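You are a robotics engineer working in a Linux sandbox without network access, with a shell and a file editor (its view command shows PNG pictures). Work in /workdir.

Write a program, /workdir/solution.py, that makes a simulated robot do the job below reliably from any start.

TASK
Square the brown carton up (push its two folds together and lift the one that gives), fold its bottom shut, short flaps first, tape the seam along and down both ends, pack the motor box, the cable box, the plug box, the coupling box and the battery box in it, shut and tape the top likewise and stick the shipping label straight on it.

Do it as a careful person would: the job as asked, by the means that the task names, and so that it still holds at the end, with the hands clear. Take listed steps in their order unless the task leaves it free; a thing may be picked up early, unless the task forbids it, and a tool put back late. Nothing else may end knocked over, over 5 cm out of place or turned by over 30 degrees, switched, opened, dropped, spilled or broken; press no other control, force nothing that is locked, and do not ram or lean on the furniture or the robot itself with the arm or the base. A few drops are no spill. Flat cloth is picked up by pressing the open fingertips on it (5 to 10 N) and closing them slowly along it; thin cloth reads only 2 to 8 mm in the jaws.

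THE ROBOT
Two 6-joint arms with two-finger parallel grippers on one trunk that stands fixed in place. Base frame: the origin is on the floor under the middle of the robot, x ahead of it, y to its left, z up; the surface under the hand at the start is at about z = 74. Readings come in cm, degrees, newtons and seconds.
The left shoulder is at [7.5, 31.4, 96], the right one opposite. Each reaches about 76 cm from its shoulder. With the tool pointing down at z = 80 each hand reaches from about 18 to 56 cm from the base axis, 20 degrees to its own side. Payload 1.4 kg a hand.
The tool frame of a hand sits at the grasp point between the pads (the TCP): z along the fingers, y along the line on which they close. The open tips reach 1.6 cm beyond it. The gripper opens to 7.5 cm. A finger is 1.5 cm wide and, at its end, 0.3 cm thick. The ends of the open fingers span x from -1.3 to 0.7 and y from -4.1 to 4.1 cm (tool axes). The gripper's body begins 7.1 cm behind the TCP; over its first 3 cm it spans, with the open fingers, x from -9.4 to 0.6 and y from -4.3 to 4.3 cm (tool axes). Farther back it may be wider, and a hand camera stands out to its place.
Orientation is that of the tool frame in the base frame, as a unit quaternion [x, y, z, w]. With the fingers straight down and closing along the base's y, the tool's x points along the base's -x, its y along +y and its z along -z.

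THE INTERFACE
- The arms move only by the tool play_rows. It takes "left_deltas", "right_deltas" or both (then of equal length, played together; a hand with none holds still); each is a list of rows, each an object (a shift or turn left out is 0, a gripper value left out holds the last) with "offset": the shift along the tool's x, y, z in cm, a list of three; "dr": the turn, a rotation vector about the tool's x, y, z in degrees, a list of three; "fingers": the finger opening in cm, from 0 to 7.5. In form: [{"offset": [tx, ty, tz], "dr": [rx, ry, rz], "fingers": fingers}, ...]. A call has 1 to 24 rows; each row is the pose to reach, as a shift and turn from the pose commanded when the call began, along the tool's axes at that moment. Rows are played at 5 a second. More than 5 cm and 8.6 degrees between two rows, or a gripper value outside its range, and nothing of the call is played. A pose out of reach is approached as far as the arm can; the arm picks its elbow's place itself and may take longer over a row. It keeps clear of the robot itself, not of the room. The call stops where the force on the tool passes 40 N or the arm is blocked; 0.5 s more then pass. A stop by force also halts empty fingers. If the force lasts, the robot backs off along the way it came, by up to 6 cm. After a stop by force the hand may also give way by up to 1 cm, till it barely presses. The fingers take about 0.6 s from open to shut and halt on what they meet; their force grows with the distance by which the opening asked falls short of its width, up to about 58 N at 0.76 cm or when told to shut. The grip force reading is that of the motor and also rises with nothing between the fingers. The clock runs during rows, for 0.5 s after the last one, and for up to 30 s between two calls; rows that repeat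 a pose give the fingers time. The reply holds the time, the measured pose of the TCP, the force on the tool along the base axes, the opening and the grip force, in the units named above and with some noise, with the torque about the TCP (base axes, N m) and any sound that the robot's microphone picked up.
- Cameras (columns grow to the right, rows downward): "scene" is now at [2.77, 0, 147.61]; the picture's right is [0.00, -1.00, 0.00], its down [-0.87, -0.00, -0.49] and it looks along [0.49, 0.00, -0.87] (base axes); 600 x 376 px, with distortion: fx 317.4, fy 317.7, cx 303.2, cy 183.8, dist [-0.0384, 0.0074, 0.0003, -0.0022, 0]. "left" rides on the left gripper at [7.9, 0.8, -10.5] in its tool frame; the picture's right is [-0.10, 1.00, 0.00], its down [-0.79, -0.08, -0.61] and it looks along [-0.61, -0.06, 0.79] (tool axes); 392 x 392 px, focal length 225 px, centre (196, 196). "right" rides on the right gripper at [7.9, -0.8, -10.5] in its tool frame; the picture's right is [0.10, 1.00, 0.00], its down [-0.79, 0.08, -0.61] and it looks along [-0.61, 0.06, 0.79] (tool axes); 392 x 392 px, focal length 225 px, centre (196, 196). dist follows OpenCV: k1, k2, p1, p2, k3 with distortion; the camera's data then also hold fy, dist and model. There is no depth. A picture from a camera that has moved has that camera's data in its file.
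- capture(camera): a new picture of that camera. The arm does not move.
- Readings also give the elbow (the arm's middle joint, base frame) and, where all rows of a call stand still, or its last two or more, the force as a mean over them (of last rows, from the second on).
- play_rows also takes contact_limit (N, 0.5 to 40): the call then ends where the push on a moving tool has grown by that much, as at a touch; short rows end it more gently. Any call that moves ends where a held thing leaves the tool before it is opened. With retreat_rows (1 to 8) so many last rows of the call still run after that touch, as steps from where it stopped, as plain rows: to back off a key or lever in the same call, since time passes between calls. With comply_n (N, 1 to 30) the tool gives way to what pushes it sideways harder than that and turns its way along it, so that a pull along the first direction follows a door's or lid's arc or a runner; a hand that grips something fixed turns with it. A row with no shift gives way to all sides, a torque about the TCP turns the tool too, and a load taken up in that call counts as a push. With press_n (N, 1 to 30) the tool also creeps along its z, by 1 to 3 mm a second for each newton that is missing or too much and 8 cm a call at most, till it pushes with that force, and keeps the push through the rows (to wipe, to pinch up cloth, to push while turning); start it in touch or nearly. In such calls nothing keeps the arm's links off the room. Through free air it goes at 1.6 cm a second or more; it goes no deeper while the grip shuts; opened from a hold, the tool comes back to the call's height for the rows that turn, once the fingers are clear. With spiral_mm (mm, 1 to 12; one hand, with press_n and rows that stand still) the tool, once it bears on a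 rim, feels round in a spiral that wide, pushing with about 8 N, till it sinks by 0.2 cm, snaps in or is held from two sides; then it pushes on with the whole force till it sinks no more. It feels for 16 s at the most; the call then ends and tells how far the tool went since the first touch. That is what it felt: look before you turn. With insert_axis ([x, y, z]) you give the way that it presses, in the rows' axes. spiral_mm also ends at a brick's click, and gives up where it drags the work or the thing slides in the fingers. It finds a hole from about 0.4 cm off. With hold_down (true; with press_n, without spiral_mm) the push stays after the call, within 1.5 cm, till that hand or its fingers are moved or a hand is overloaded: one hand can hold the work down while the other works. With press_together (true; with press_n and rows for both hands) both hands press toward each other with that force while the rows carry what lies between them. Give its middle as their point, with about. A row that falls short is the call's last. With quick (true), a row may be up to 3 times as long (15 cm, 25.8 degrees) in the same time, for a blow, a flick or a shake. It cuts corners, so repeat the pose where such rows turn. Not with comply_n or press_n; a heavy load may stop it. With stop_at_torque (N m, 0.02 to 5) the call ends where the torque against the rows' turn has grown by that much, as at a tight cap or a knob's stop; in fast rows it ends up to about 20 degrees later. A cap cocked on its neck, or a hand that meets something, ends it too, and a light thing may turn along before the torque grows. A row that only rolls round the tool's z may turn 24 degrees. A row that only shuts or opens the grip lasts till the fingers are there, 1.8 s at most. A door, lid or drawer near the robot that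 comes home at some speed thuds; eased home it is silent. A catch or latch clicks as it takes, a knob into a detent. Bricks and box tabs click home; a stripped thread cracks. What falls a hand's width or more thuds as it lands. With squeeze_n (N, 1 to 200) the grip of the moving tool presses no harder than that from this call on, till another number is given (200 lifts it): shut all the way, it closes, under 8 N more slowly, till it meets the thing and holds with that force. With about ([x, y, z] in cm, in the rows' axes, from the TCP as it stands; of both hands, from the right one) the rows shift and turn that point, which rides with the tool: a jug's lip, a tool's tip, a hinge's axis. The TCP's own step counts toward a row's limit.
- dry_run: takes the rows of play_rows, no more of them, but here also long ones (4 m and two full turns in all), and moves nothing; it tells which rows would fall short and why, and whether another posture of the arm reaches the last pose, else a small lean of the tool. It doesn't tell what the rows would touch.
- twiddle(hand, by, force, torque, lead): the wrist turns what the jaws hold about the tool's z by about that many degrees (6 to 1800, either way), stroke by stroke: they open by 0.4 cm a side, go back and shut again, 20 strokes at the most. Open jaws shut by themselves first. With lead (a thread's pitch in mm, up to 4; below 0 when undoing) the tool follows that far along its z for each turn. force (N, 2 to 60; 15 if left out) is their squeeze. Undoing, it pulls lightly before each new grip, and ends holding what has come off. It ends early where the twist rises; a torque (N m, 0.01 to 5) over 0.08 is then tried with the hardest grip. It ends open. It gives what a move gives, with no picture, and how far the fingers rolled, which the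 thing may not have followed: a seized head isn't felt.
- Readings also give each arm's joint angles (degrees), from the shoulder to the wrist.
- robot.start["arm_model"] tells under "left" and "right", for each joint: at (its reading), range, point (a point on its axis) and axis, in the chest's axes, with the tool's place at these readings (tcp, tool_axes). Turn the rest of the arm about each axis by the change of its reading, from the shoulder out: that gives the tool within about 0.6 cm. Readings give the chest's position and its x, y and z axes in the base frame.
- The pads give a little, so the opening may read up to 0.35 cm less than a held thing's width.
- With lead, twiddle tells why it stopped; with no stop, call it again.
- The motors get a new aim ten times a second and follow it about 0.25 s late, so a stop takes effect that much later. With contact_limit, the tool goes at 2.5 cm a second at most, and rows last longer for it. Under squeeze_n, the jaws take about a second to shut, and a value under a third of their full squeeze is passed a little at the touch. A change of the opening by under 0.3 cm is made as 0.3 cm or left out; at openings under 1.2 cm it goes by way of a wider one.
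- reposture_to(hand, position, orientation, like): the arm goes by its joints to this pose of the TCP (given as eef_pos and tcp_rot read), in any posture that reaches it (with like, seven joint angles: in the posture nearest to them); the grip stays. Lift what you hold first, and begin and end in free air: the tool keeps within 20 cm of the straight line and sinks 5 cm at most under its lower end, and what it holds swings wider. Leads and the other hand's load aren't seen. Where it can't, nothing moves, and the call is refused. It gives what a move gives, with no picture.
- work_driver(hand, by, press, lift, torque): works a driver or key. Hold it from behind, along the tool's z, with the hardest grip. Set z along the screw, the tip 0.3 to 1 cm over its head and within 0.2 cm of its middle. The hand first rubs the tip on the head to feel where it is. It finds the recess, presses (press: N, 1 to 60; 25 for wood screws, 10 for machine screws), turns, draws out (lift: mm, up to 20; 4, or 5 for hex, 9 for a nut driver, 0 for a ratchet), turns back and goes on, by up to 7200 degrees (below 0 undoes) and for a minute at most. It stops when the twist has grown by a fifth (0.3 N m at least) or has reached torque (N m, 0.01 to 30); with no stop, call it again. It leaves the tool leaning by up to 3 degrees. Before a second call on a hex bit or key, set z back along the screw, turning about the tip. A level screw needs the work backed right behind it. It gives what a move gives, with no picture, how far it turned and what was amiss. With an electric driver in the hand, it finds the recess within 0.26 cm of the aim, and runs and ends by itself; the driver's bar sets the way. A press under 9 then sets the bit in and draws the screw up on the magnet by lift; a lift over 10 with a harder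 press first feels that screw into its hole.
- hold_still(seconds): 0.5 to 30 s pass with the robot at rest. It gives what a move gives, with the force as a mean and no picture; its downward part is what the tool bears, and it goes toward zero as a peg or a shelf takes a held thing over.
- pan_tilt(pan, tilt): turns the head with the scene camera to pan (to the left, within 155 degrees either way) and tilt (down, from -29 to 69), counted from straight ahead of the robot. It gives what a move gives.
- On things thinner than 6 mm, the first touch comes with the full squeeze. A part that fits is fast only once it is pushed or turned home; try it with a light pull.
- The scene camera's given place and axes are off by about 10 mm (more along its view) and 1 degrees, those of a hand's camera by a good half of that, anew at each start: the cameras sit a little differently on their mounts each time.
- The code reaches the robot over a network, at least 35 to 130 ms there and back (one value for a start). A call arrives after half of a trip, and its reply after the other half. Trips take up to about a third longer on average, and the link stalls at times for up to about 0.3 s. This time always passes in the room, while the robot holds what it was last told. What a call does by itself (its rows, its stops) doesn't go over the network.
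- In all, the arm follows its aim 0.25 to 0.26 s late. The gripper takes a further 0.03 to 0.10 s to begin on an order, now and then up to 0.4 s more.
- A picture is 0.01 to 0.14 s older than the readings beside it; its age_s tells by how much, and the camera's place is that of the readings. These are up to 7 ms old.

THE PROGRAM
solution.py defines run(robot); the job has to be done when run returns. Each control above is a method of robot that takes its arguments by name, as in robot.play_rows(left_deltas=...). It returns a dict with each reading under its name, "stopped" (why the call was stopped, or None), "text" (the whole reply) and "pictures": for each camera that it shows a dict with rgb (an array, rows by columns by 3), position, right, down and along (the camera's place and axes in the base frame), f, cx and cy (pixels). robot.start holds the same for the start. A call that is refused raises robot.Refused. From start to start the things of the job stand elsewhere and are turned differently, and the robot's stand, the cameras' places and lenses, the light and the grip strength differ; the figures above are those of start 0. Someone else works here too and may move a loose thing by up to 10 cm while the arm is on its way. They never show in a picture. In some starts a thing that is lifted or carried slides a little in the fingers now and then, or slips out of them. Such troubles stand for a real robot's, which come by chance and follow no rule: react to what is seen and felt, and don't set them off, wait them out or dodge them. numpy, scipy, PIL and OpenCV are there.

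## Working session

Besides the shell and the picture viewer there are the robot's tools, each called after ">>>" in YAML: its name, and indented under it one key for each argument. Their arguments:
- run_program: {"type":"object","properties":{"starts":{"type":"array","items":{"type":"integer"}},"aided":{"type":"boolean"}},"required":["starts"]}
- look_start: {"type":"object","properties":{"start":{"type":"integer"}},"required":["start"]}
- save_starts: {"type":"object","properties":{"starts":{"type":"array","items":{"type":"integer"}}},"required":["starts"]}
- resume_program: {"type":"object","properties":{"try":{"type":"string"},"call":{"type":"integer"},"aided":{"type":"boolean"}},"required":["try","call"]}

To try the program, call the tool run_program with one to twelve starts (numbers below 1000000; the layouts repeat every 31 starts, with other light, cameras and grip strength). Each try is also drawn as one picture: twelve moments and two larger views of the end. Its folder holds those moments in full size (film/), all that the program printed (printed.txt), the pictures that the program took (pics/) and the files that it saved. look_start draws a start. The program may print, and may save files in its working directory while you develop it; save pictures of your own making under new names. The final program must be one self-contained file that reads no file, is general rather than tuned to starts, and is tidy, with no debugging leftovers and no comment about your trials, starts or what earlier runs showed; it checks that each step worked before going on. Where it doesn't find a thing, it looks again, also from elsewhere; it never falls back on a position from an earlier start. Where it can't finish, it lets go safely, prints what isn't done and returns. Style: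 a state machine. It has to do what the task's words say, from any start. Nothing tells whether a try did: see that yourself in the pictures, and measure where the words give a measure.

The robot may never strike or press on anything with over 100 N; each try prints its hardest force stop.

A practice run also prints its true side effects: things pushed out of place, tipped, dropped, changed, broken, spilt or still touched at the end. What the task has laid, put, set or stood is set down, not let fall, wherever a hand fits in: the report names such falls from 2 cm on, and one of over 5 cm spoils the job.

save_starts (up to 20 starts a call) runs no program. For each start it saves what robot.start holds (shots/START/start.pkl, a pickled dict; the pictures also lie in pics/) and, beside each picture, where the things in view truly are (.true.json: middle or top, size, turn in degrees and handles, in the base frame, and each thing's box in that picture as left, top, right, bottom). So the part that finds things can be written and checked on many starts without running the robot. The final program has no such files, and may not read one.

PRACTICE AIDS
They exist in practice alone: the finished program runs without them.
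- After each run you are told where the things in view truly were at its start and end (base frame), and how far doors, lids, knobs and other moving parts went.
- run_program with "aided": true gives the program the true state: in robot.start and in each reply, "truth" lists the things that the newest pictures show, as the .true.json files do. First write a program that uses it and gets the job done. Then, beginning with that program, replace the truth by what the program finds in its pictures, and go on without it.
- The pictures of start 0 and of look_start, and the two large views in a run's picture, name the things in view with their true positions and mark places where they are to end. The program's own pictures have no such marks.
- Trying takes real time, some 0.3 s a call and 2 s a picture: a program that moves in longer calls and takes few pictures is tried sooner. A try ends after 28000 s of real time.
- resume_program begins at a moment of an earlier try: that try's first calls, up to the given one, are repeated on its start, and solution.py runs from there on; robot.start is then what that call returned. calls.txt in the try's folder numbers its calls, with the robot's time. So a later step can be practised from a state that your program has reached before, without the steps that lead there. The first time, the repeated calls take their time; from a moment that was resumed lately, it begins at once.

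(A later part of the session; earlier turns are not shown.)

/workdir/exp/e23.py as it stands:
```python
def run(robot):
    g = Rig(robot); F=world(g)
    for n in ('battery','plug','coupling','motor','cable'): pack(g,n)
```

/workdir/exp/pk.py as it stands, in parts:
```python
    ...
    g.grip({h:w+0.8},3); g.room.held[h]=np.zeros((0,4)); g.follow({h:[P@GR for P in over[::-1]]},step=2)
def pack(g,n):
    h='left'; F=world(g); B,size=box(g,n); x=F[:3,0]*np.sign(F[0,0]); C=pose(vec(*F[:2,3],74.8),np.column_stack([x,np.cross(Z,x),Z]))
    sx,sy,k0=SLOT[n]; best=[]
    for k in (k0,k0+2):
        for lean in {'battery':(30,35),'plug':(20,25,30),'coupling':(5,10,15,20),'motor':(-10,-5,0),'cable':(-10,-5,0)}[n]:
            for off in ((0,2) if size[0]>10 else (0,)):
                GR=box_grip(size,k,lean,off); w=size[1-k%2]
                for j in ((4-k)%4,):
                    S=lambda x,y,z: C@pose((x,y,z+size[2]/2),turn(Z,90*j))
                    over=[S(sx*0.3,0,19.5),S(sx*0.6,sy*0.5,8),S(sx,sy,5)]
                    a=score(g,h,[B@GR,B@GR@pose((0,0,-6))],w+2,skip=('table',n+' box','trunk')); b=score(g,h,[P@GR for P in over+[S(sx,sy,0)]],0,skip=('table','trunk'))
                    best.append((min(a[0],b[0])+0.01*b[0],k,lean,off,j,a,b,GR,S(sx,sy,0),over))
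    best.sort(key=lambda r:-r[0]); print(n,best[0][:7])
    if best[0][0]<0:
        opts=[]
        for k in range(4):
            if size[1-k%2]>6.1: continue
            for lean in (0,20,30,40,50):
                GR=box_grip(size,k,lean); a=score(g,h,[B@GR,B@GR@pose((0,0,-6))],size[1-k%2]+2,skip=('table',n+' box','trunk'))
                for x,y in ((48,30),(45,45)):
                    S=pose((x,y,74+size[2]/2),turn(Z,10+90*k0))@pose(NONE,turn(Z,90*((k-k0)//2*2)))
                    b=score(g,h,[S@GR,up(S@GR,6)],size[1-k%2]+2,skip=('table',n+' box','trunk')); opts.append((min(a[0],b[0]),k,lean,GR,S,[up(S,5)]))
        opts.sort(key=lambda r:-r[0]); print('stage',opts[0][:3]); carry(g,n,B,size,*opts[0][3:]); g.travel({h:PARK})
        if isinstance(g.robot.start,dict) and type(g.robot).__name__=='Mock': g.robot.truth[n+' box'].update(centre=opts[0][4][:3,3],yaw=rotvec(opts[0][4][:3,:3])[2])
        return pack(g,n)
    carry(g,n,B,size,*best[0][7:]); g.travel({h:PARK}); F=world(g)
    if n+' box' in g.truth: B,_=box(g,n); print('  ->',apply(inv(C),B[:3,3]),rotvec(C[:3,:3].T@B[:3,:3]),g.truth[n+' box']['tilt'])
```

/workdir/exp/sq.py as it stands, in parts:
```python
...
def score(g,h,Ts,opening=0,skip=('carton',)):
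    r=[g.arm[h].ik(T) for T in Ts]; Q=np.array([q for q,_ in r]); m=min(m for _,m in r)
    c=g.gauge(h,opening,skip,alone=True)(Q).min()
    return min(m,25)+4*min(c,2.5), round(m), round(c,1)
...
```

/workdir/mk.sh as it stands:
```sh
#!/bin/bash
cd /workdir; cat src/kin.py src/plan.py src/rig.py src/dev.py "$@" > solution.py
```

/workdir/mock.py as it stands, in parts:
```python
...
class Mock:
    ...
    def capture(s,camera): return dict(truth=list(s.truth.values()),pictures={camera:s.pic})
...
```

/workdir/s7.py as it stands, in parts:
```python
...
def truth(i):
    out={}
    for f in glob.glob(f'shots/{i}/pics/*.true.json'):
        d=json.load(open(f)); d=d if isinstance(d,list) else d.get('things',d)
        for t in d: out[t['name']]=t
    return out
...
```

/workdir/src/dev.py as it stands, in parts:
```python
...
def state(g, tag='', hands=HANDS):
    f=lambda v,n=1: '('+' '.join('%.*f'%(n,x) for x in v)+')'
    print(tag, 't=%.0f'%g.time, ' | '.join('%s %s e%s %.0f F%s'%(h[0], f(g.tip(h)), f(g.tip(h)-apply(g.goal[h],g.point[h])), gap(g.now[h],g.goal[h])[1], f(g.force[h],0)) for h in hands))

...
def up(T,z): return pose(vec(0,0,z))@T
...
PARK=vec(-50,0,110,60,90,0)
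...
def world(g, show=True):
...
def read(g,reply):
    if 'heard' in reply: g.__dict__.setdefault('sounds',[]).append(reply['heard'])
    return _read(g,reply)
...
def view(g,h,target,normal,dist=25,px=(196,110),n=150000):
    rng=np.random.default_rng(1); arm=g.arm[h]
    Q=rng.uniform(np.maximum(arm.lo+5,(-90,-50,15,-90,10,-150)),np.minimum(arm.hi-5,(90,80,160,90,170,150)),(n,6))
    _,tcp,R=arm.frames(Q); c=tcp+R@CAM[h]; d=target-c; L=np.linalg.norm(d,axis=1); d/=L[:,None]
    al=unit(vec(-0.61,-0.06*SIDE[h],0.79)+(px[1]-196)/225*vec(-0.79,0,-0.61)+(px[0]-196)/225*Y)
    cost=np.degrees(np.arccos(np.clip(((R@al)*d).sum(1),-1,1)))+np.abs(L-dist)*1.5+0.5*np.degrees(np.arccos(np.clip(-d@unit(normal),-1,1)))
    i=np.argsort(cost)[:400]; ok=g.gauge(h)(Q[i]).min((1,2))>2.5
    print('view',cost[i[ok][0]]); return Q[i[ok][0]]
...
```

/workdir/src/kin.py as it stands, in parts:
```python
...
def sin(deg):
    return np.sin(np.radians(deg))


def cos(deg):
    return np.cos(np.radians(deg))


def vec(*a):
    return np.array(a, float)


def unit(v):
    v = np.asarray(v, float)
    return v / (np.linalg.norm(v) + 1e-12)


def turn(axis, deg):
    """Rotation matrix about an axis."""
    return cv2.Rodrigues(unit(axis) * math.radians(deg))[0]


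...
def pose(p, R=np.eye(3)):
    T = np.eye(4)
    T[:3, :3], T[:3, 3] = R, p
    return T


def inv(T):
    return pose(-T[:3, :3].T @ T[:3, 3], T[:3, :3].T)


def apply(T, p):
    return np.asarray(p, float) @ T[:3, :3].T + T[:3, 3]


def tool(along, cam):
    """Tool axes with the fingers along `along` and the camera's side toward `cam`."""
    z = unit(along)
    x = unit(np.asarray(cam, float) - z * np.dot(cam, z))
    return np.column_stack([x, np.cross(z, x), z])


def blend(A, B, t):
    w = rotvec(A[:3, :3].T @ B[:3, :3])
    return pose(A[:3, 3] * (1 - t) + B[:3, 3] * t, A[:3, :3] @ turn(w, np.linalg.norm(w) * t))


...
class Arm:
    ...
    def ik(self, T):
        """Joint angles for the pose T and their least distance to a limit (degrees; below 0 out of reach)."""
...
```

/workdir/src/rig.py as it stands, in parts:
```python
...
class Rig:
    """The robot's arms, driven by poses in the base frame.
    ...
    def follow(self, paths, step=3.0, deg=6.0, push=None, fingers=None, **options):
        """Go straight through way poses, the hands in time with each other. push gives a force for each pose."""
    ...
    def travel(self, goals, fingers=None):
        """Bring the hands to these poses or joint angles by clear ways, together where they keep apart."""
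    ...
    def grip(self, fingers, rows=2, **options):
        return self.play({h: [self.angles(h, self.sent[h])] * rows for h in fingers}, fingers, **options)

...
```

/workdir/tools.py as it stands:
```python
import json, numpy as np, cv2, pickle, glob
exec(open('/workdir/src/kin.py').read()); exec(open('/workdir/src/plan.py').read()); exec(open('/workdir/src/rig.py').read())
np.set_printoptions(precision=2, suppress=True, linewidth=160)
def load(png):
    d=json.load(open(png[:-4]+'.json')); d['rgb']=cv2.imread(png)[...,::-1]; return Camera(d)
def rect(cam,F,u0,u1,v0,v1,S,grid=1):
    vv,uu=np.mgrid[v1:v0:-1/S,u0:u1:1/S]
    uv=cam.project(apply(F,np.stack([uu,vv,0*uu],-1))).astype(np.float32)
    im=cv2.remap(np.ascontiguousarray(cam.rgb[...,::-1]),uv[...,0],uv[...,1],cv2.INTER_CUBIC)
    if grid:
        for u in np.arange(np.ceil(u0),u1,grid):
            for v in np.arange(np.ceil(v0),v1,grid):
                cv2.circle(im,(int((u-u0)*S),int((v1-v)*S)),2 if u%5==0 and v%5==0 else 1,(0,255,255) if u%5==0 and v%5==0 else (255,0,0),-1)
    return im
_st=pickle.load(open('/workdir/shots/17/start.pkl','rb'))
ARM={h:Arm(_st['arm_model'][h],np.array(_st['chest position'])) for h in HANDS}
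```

```bash
cd /workdir; python3 - <<'EOF'
s=open('exp/pk.py').read()
s=s.replace("over=[S(sx*0.3,0,19.5),S(sx*0.6,sy*0.5,8),S(sx,sy,5)]","over=[C@pose((0,0,21+size[2]/2),turn(Y,-max(0,20-lean))@turn(Z,90*j)),S(sx*0.3,0,14),S(sx*0.6,sy*0.5,7),S(sx,sy,4.8)]")
s=s.replace("        return pack(g,n)\n","        return pack(g,n,depth+1) if depth<1 else None\n").replace("def pack(g,n):","def pack(g,n,depth=0):")
open('exp/pk.py','w').write(s)
EOF
./mk.sh exp/sq.py exp/pk.py exp/e23.py; python3 mock.py 048 2>&1 | cut -c1-170 | sed 's/np.float64//g' | grep -v "front\|t=\|open\|->" | tail -20
```

```text
battery ((-42.510987846234364), 1, 35, 0, 3, ((-42.741130488487244), -42, (-0.3)), ((23.01426422528825), 37, (-0.5)))
stage ((27.941371465193907), 0, 40)
battery ((23.244406867541134), 1, 35, 0, 3, ((27.579321593459753), 46, (0.6)), ((23.01426422528825), 37, (-0.5)))
plug ((23.628084961627255), 0, 25, 0, 0, ((23.389643325872232), 20, (1.0)), ((23.84416357550247), 26, (-0.3)))
coupling ((12.161935259191734), 2, 15, 0, 2, (20.975164311635574, 11, (7.8)), ((12.041520058605677), 12, (0.1)))
motor ((-55.09606280300893), 0, 0, 0, 0, ((-34.23237596677535), -44, (8.0)), ((-54.550557230701905), -44, (-2.6)))
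stage (35.0, 2, 0)
motor ((-55.09606280300893), 0, 0, 0, 0, ((-39.67540629261231), -50, (4.7)), ((-54.550557230701905), -44, (-2.6)))
stage (35.0, 2, 0)
cable ((-44.95887235458965), 0, 0, 0, 0, ((-34.29946486454884), -44, (3.9)), ((-44.51373500454421), -37, (-1.9)))
stage ((26.68287175461378), 2, 30)
cable ((-44.95887235466394), 2, 0, 0, 2, ((25.914598989924457), 27, (0.2)), ((-44.513735004617764), -37, (-1.9)))
stage ((26.68287175461169), 2, 30)
```

```bash
cd /workdir; cat > s6.py <<'EOF'
exec(open('tools.py').read()); exec(open('src/dev.py').read())
a=ARM['left']
for lean in (-10,0,10,20,30,40):
    print(lean,[max([z for z in range(74,125) if a.ik(pose((6+r,30,z),tool(vec(sin(lean),0,-cos(lean)),-X)))[1]>2]+[0]) for r in (20,25,30,35,40,44,48,52,56,60,65)])
EOF
python3 s6.py
```

```text
-10 [99, 98, 96, 93, 88, 80, 0, 0, 0, 0, 0]
0 [102, 102, 101, 99, 96, 91, 81, 0, 0, 0, 0]
10 [105, 106, 106, 104, 102, 99, 93, 82, 0, 0, 0]
20 [109, 110, 110, 109, 107, 105, 101, 94, 83, 0, 0]
30 [113, 115, 115, 114, 113, 111, 107, 102, 96, 85, 0]
40 [118, 119, 120, 120, 118, 116, 113, 109, 104, 97, 80]
```

```bash
cd /workdir; cat >> exp/pk.py <<'EOF'
def level(F):
    x=unit(F[:3,0]*(1,1,0))*np.sign(F[0,0]); return pose(F[:3,3],np.column_stack([x,np.cross(Z,x),Z]))
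def bring(g,F,to,ang,lift=0.4,push=0):
    h='left'; C=level(F); D=pose(vec(*to,C[2,3]),turn(Z,ang))
    GR=pose((-2,8.7,11.3),tool(vec(sin(30),0,-cos(30)),-X))
    g.travel({h:C@GR@pose((0,0,-6))},{h:5}); g.follow({h:[C@GR]},step=1.5); g.grip({h:0},4,squeeze_n=200)
    g.follow({h:[up(blend(C,D,t)@GR,lift) for t in np.linspace(0,1,6)]},step=1.5,deg=4); state(g,'moved',[h])
    g.grip({h:4}); g.follow({h:[g.goal[h]@pose(vec(0,0,-7))]})
    if type(g.robot).__name__=='Mock':
        for t in g.robot.truth.values():
            for k in ('centre','top','pivot'):
                if k in t and 'carton' in t['name']: t[k]=apply(D@inv(C),t[k])
EOF
cat > exp/e23.py <<'EOF'
def run(robot):
    g = Rig(robot); F=world(g); bring(g,F,(39,8),-33); g.travel({'left':PARK})
    for n in ('battery','plug','coupling','motor','cable'): pack(g,n)
EOF
./mk.sh exp/sq.py exp/pk.py exp/e23.py; python3 mock.py 048 2>&1 | cut -c1-170 | sed 's/np.float64//g' | grep -v "front\|t=\|open\|->" | tail -20
```

```text
battery ((-42.51098784623437), 1, 35, 0, 3, ((-42.741130488487244), -42, (-0.3)), ((23.014264225287228), 52, (-0.5)))
stage ((27.941371465193907), 0, 40)
battery ((23.2444068675401), 1, 35, 0, 3, ((27.579321593459753), 46, (0.6)), ((23.014264225287228), 52, (-0.5)))
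plug ((23.628084961627263), 0, 25, 0, 0, ((23.389643325872232), 20, (1.0)), ((23.844163575503067), 37, (-0.3)))
coupling ((24.49138096307848), 2, 20, 0, 2, (24.243676533163423, 14, (7.7)), ((24.77044299150571), 27, (-0.1)))
motor ((4.659972356758394), 2, 0, 2, 2, (35.0, 42, (4.1)), ((4.613834016592469), 11, (-1.6)))
cable ((-42.217466044129026), 0, -10, 2, 0, ((-42.1547197804498), -43, (0.2)), ((-6.274626367921977), -5, (-0.3)))
stage ((28.729916582404215), 2, 30)
cable ((8.91806723451598), 2, 0, 0, 2, (35.0, 27, (4.7)), ((8.829769539124733), 16, (-1.9)))
```

>>> resume_program:
  try: "runs/047_start48"
  call: 182
  aided: true

```text
start 48: the program ran to its end; ended at 496 s after 130 calls; force stops 0; side effects: cable box was let fall 3 cm into its place; picture: runs/050_start48/film.png
truly, at the start (base frame, cm): brown carton middle [39.0, 8.5, 74.2], turned -90.0 degrees; motor box middle [26.4, 36.3, 76.1], turned -177.0 degrees; brown carton inside top [34.5, 8.5, 82.8], turned -90.0 degrees; cable box middle [61.4, 12.4, 75.8], turned 146.0 degrees; plug box middle [38.8, 33.5, 75.6], turned -85.0 degrees; coupling box middle [60.5, 40.1, 76.0], turned -95.0 degrees; battery box middle [65.4, 28.4, 75.3], turned -27.0 degrees; shipping label middle [64.5, -33.0, 81.5], turned -90.0 degrees; brown carton back bottom flap middle [29.6, -8.5, 75.2], turned to 0.0 degrees (shut 90.0, open 0.0); brown carton front bottom flap middle [29.6, 8.5, 74.2], turned to 0.0 degrees (shut 90.0, open 0.0); brown carton left bottom flap middle [30.0, 12.0, 74.9], turned to 0.0 degrees (shut 90.0, open 0.0); brown carton back wall middle [39.0, -8.5, 75.2], turned to 178.0 degrees (shut 90.0, open 0.0); brown carton left wall middle [39.0, 12.0,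 74.9], turned to 2.0 degrees (shut 90.0, open 0.0); brown carton left top flap middle [48.0, 12.0, 74.9], turned to 0.0 degrees (shut 90.0, open 0.0); brown carton back top flap middle [48.4, -8.5, 75.2], turned to 0.0 degrees (shut 90.0, open 0.0); brown carton front top flap middle [48.4, 8.5, 74.2], turned to 0.0 degrees (shut 90.0, open 0.0)
truly, at the end (base frame, cm): brown carton middle [35.3, 0.0, 79.2], turned 138.0 degrees; motor box middle [39.6, 12.5, 76.9], turned 136.0 degrees; brown carton inside top [41.1, 6.5, 74.8], turned 138.0 degrees; cable box middle [34.3, 8.9, 76.5], turned 140.0 degrees; plug box middle [47.3, 5.0, 76.3], turned -39.0 degrees; coupling box middle [42.5, 1.1, 77.9], turned -46.0 degrees; battery box middle [46.1, -1.7, 76.0], turned -130.0 degrees; shipping label middle [64.5, -33.0, 81.5], turned -90.0 degrees; red tape gun middle [37.9, -39.6, 76.9], turned 55.0 degrees; brown carton right top flap middle [31.7, 14.8, 88.2], turned to 0.8 degrees (shut 90.0, open 0.0); brown carton right wall middle [31.7, 14.8, 79.2], turned to 87.7 degrees (shut 90.0, open 0.0); brown carton back top flap middle [46.4, 13.5, 88.6], turned to -0.9 degrees (shut 90.0, open 0.0)
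truly, parts that move: brown carton back bottom flap turns from 90 (shut) to 0 (open) degrees: 0 at the start, 0 to 90.2 on the way, 90.1 at the end; brown carton front bottom flap turns from 90 (shut) to 0 (open) degrees: 0 at the start, 0 to 90.2 on the way, 90.1 at the end; brown carton left bottom flap turns from 90 (shut) to 0 (open) degrees: 0 at the start, 0 to 90 on the way, 89.8 at the end; brown carton back wall turns from 90 (shut) to 0 (open) degrees: 178 at the start, 92.3 to 178 on the way, 92.3 at the end; brown carton left wall turns from 90 (shut) to 0 (open) degrees: 2 at the start, 2 to 87.7 on the way, 87.7 at the end; brown carton left top flap turns from 90 (shut) to 0 (open) degrees: 0 at the start, -1.7 to 0 on the way, -1.4 at the end; brown carton back top flap turns from 90 (shut) to 0 (open) degrees: 0 at the start, -0.9 to 1.1 on the way, -0.9 at the end; brown carton front top flap turns from 90 (shut) to 0 (open) degrees: 0 at the start, -3.6 to 0.9 on the way, -1.5 at the end
 [35.2, 0.3, 79.2] yaw 140.0 tilt 90; in [40.8, 6.9, 74.8] 140.0; rw=88 btf=-1 rtf=-1
  -> [7.56 3.39 1.5 ] [ 0.   -0.07 -0.23] 0
     front [35.2, 0.3, 79.2] yaw 140.0 tilt 90; in [40.8, 6.9, 74.8] 140.0; rw=88 btf=-1 rtf=-1
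coupling (np.float64(-26.66461033998641), 2, 20, 0, 2, (np.float64(-26.91738718327636), -37, np.float64(9.0)), (np.float64(25.277684328995228), 26, np.float64(0.1)))
stage (35.0, 1, 30)
at t=368 l (61.9 40.0 75.8) e(0.3 0.0 0.0) 1 F(-8 -1 0)
coupling open 5.19
set t=381 l (44.9 46.0 75.9) e(0.1 -0.0 0.1) 1 F(0 -2 2)
     front [35.2, 0.3, 79.2] yaw 140.0 tilt 90; in [40.8, 6.9, 74.8] 140.0; rw=88 rbf=90 btf=-1 rtf=-1
coupling (np.float64(25.518085007407283), 0, 20, 0, 0, (35.0, 62, np.float64(4.4)), (np.float64(25.26543070040325), 26, np.float64(0.1)))
at t=391 l (46.1 45.0 75.9) e(0.3 0.3 0.3) 1 F(-7 -2 2)
coupling open 4.2
set t=406 l (42.4 0.5 78.0) e(0.8 -0.9 1.7) 3 F(-2 1 12)
     front [35.0, 0.0, 79.2] yaw 138.0 tilt 90; in [40.8, 6.4, 74.8] 138.0; rw=88 btf=-1 rtf=-1
  -> [ 5.12 -3.64  3.1 ] [ 0.   -0.09 -6.48] 37
     front [35.0, 0.0, 79.2] yaw 138.0 tilt 90; in [40.8, 6.4, 74.8] 138.0; rw=88 btf=-1 rtf=-1
motor (np.float64(0.4407840625829258), 2, 0, 2, 2, (35.0, 42, np.float64(10.4)), (np.float64(0.43641986394349086), 6, np.float64(-1.5)))
at t=420 l (29.6 36.6 75.9) e(0.9 0.2 0.2) 2 F(-1 1 -4)
motor open 5.21
set t=435 l (41.5 10.5 76.7) e(0.3 -0.4 0.2) 1 F(1 -2 1)
     front [35.4, 0.2, 79.2] yaw 139.0 tilt 90; in [41.1, 6.8, 74.8] 139.0; rw=88 btf=-1 rtf=-1
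  -> [-4.64  3.81  2.1 ] [ -0.04  -0.   178.91] 0
     front [35.4, 0.2, 79.2] yaw 139.0 tilt 90; in [41.1, 6.8, 74.8] 139.0; rw=88 btf=-1 rtf=-1
cable (np.float64(-36.03001633194299), 0, -5, 0, 0, (np.float64(-35.954867584793), -44, np.float64(2.0)), (np.float64(-7.514874714999104), 4, np.float64(-3.0)))
stage (np.float64(33.4205645683601), 2, 30)
at t=450 l (62.5 12.0 75.7) e(0.2 0.2 0.3) 0 F(-10 4 1)
cable open 5.53
set t=461 l (49.4 30.2 75.7) e(0.4 0.1 0.3) 1 F(1 0 3)
     front [35.4, 0.2, 79.2] yaw 139.0 tilt 90; in [41.1, 6.8, 74.8] 139.0; rw=88 btf=-1 rtf=-1
cable (np.float64(4.948322887764299), 2, 0, 0, 2, (35.0, 26, np.float64(4.4)), (np.float64(4.899329591845841), 13, np.float64(-2.0)))
at t=473 l (48.9 30.4 75.1) e(0.4 0.5 0.1) 2 F(0 1 3)
cable open 5.53
set t=486 l (34.6 8.2 78.5) e(-0.1 0.7 2.7) 2 F(3 0 25)
     front [35.3, 0.0, 79.2] yaw 138.0 tilt 90; in [41.1, 6.5, 74.8] 138.0; rw=88 btf=-1 rtf=1
  -> [-6.2  -2.81  1.7 ] [   0.04   -0.   -179.25] 0
```

```bash
cd /workdir; head -22 runs/050*/printed.txt | sed 's/np.float64//g' | cut -c1-150; python3 - <<'EOF'
import glob,cv2,numpy as np
f=sorted(glob.glob('/workdir/runs/050*/pics/*_scene.png'))
im=cv2.imread(f[-1]); cv2.imwrite('/workdir/view/a.png',cv2.resize(im[110:290,200:400],(800,720),interpolation=cv2.INTER_CUBIC))
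EOF
```

```text
     front [39.2, -8.9, 79.2] yaw 151.0 tilt 90; in [43.4, -1.3, 74.8] 151.0; 
moved t=269 l (43.1 15.6 89.7) e(0.1 -0.2 0.1) 0 F(6 -4 0)
     front [34.1, 1.0, 79.2] yaw 146.0 tilt 90; in [38.9, 8.2, 74.8] 146.0; bw=92 rw=88 rbf=90 btf=0 rtf=0
battery ((-42.50994128181483), 1, 35, 0, 3, ((-42.741130488487244), -42, (-0.3)), ((23.118920667241404), 52, (-0.5)))
stage ((34.22478136961982), 0, 40)
at t=282 l (66.5 27.9 75.0) e(-0.0 0.1 0.1) 1 F(-12 -1 3)
battery open 3.36
set t=293 l (48.2 28.6 75.2) e(-0.1 -0.2 0.3) 1 F(-3 2 4)
     front [34.1, 1.0, 79.2] yaw 146.0 tilt 90; in [38.9, 8.2, 74.8] 146.0; bw=92 rw=88 rbf=90 btf=0 rtf=0
battery ((23.35010987391382), 1, 35, 0, 3, ((29.754071126979717), 46, (1.2)), ((23.118920667241404), 52, (-0.5)))
at t=306 l (49.8 30.2 75.3) e(0.7 0.1 0.4) 1 F(-2 -1 -3)
battery open 5.97
set t=321 l (45.3 -0.5 76.1) e(0.2 -0.1 0.5) 1 F(-2 2 4)
     front [34.0, 0.3, 79.2] yaw 142.0 tilt 90; in [39.3, 7.1, 74.8] 142.0; bw=92 rw=88 rbf=90 btf=0 rtf=-1
  -> [ 7.66 -3.67  1.2 ] [  0.06  -0.05 -92.  ] 0
     front [34.0, 0.3, 79.2] yaw 142.0 tilt 90; in [39.3, 7.1, 74.8] 142.0; bw=92 rw=88 rbf=90 btf=0 rtf=-1
plug ((21.638102175180393), 0, 25, 0, 0, ((21.398679907289704), 16, (1.3)), ((23.942226789068705), 36, (-0.3)))
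at t=338 l (39.3 32.8 74.8) e(0.4 0.2 -0.1) 1 F(6 3 -2)
plug open 4.73
set t=353 l (47.3 5.1 77.5) e(-0.0 -0.4 1.8) 2 F(-4 3 15)
     front [35.2, 0.3, 79.2] yaw 140.0 tilt 90; in [40.8, 6.9, 74.8] 140.0; rw=88 btf=-1 rtf=-1
  -> [7.56 3.39 1.5 ] [ 0.   -0.07 -0.23] 0
```

View /workdir/view/a.png

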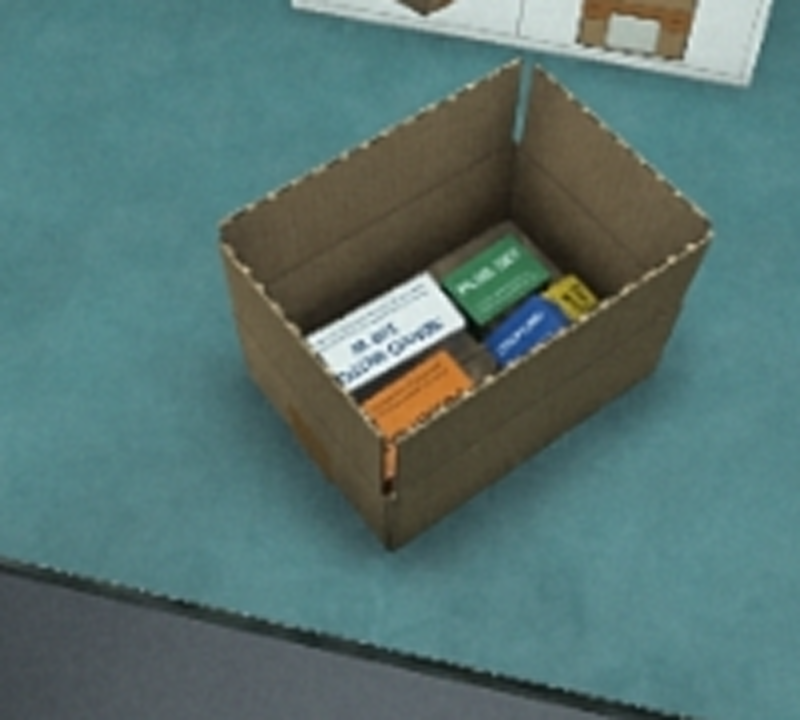

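```bash
cd /workdir
cat > exp/e24.py <<'EOF'
def run(robot):
    g = Rig(robot); F=world(g); h='left'; c=g.capture('scene').T[:3,3]
    p=vec(25,3,116); d=unit(p-c)
    for axis,op in ((1,5.5),(0,5.5),(0,0),(0,7.5)):
        best=[]
        for a in range(0,360,10):
            z=turn(d,a)@unit(np.cross(d,Y))
            for s in (1,-1):
                R=tool(z,s*d if axis==0 else s*np.cross(d,z)); T=pose(p+R@vec(3,0,5),R); best.append((score(g,h,[T],skip=())[0]+(5*s if axis==0 else 0),a,s,T))
        best.sort(key=lambda r:-r[0]); print(best[0][:3]); g.travel({h:best[0][3]},{h:op}); g.grip({h:op}); cam=g.capture('scene'); g.capture('left')
        pickle.dump((cam.__dict__,g.now[h]),open('g%d_%d.pkl'%(axis,op),'wb'))
EOF
./mk.sh exp/sq.py exp/pk.py exp/e24.py; python3 mock.py 050; tail -3 runs/050*/calls.txt
```

```text
     front [35.3, 0.0, 79.2] yaw 138.0 tilt 90; in [41.1, 6.5, 74.8] 138.0; rw=88 btf=-1 rtf=1
(35.0, 60, 1)
(40.0, 50, 1)
(40.0, 50, 1)
(40.0, 50, 1)
310 495.6 s play_rows
311 495.6 s capture
312 495.7 s capture
```

```bash
cd /workdir; cat >> exp/e24.py <<'EOF'
    g.travel({h:PARK}); F=world(g); bring(g,F,(45,-2),-33,lift=0.2); g.travel({h:PARK}); F=world(g); print(g.truth.get('shipping label'))
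    g.travel({'right':view(g,'right',vec(64,-33,81),vec(-1,0,0.35),20)},{'right':7.5}); g.capture('right')
    g.travel({'right':view(g,'right',vec(64,-33,81),vec(-0.4,-1,0.3),20)}); g.capture('right')
    g.travel({'right':PARK})
EOF
./mk.sh exp/sq.py exp/pk.py exp/e24.py; python3 mock.py 050 | tail -3
```

```text
{'name': 'shipping label', 'centre': [64.5, -33.0, 81.5], 'size': [7.6, 11.4, 0.0], 'yaw': -90.0, 'tilt': 0, 'foot_top_z': [81.4, 81.6]}
view 10.201458882920067
view 17.12716714189633
```

>>> resume_program:
  try: "runs/050_start48"
  call: 310
  aided: true

```text
start 48: the program ran to its end; ended at 556 s after 35 calls; force stops 0; side effects: cable box was let fall 3 cm into its place; picture: runs/051_start48/film.png
truly, at the start (base frame, cm): brown carton middle [39.0, 8.5, 74.2], turned -90.0 degrees; motor box middle [26.4, 36.3, 76.1], turned -177.0 degrees; brown carton inside top [34.5, 8.5, 82.8], turned -90.0 degrees; cable box middle [61.4, 12.4, 75.8], turned 146.0 degrees; plug box middle [38.8, 33.5, 75.6], turned -85.0 degrees; coupling box middle [60.5, 40.1, 76.0], turned -95.0 degrees; battery box middle [65.4, 28.4, 75.3], turned -27.0 degrees; shipping label middle [64.5, -33.0, 81.5], turned -90.0 degrees; brown carton back bottom flap middle [29.6, -8.5, 75.2], turned to 0.0 degrees (shut 90.0, open 0.0); brown carton front bottom flap middle [29.6, 8.5, 74.2], turned to 0.0 degrees (shut 90.0, open 0.0); brown carton left bottom flap middle [30.0, 12.0, 74.9], turned to 0.0 degrees (shut 90.0, open 0.0); brown carton back wall middle [39.0, -8.5, 75.2], turned to 178.0 degrees (shut 90.0, open 0.0); brown carton left wall middle [39.0, 12.0, 74.9], turned to 2.0 degrees (shut 90.0, open 0.0); brown carton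 left top flap middle [48.0, 12.0, 74.9], turned to 0.0 degrees (shut 90.0, open 0.0); brown carton back top flap middle [48.4, -8.5, 75.2], turned to 0.0 degrees (shut 90.0, open 0.0); brown carton front top flap middle [48.4, 8.5, 74.2], turned to 0.0 degrees (shut 90.0, open 0.0)
truly, at the end (base frame, cm): brown carton middle [39.9, -8.2, 79.2], turned 145.0 degrees; motor box middle [42.8, 4.6, 76.8], turned 142.0 degrees; brown carton inside top [44.9, -1.1, 74.8], turned 145.0 degrees; cable box middle [37.9, 0.5, 76.5], turned 147.0 degrees; plug box middle [51.3, -2.0, 76.3], turned -33.0 degrees; coupling box middle [47.0, -6.4, 77.9], turned -40.0 degrees; battery box middle [50.8, -8.8, 76.0], turned -124.0 degrees; shipping label middle [64.5, -33.0, 81.5], turned -90.0 degrees; red tape gun middle [37.9, -39.6, 76.9], turned 55.0 degrees
truly, parts that move: brown carton back bottom flap turns from 90 (shut) to 0 (open) degrees: 0 at the start, 0 to 90.2 on the way, 90 at the end; brown carton front bottom flap turns from 90 (shut) to 0 (open) degrees: 0 at the start, 0 to 90.2 on the way, 90 at the end; brown carton left bottom flap turns from 90 (shut) to 0 (open) degrees: 0 at the start, 0 to 90 on the way, 89.7 at the end; brown carton back wall turns from 90 (shut) to 0 (open) degrees: 178 at the start, 92.3 to 178 on the way, 92.3 at the end; brown carton left wall turns from 90 (shut) to 0 (open) degrees: 2 at the start, 2 to 87.7 on the way, 87.7 at the end; brown carton left top flap turns from 90 (shut) to 0 (open) degrees: 0 at the start, -1.7 to 0 on the way, -1.4 at the end; brown carton back top flap turns from 90 (shut) to 0 (open) degrees: 0 at the start, -0.9 to 1.8 on the way, 1.4 at the end; brown carton front top flap turns from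 90 (shut) to 0 (open) degrees: 0 at the start, -3.6 to 0.9 on the way, -1.5 at the end
     front [35.3, 0.0, 79.2] yaw 138.0 tilt 90; in [41.1, 6.5, 74.8] 138.0; rw=88 btf=-1 rtf=1
(35.0, 60, 1)
(40.0, 50, 1)
(40.0, 50, 1)
(40.0, 50, 1)
     front [35.3, 0.0, 79.2] yaw 138.0 tilt 90; in [41.1, 6.5, 74.8] 138.0; rw=88 btf=-1 rtf=1
moved t=532 l (49.5 5.9 88.0) e(0.5 0.1 -1.5) 2 F(-9 8 -3)
     front [39.9, -8.2, 79.2] yaw 145.0 tilt 90; in [44.9, -1.1, 74.8] 145.0; 
{'name': 'shipping label', 'centre': [64.5, -33.0, 81.5], 'size': [7.6, 11.4, 0.0], 'yaw': -90.0, 'tilt': 0, 'foot_top_z': [81.4, 81.6]}
view 10.201458882920067
view 17.12716714189633
```

```bash
cd /workdir && ls && ls runs/051*/ runs/051*/pics
```

```text
an1.py
exp
lastpics.py
layouts.py
mk.sh
mock.py
montage.py
pics
runs
s2.py
s3.py
s4.py
s5.py
s6.py
s7.py
s8.py
search1.py
shots
solution.py
src
start0
tools.py
view
runs/051_start48/:
calls.txt
film
film.png
g0_0.pkl
g0_5.pkl
g0_7.pkl
g1_5.pkl
last.pkl
log2.pkl
pics
printed.txt
solution.py

runs/051_start48/pics:
367_scene.json
367_scene.png
368_scene.json
368_scene.png
371_scene.json
371_scene.png
372_left.json
372_left.png
375_scene.json
375_scene.png
376_left.json
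376_left.png
379_scene.json
379_scene.png
380_left.json
380_left.png
383_scene.json
383_scene.png
384_left.json
384_left.png
387_scene.json
387_scene.png
395_scene.json
395_scene.png
397_right.json
397_right.png
399_right.json
399_right.png
```

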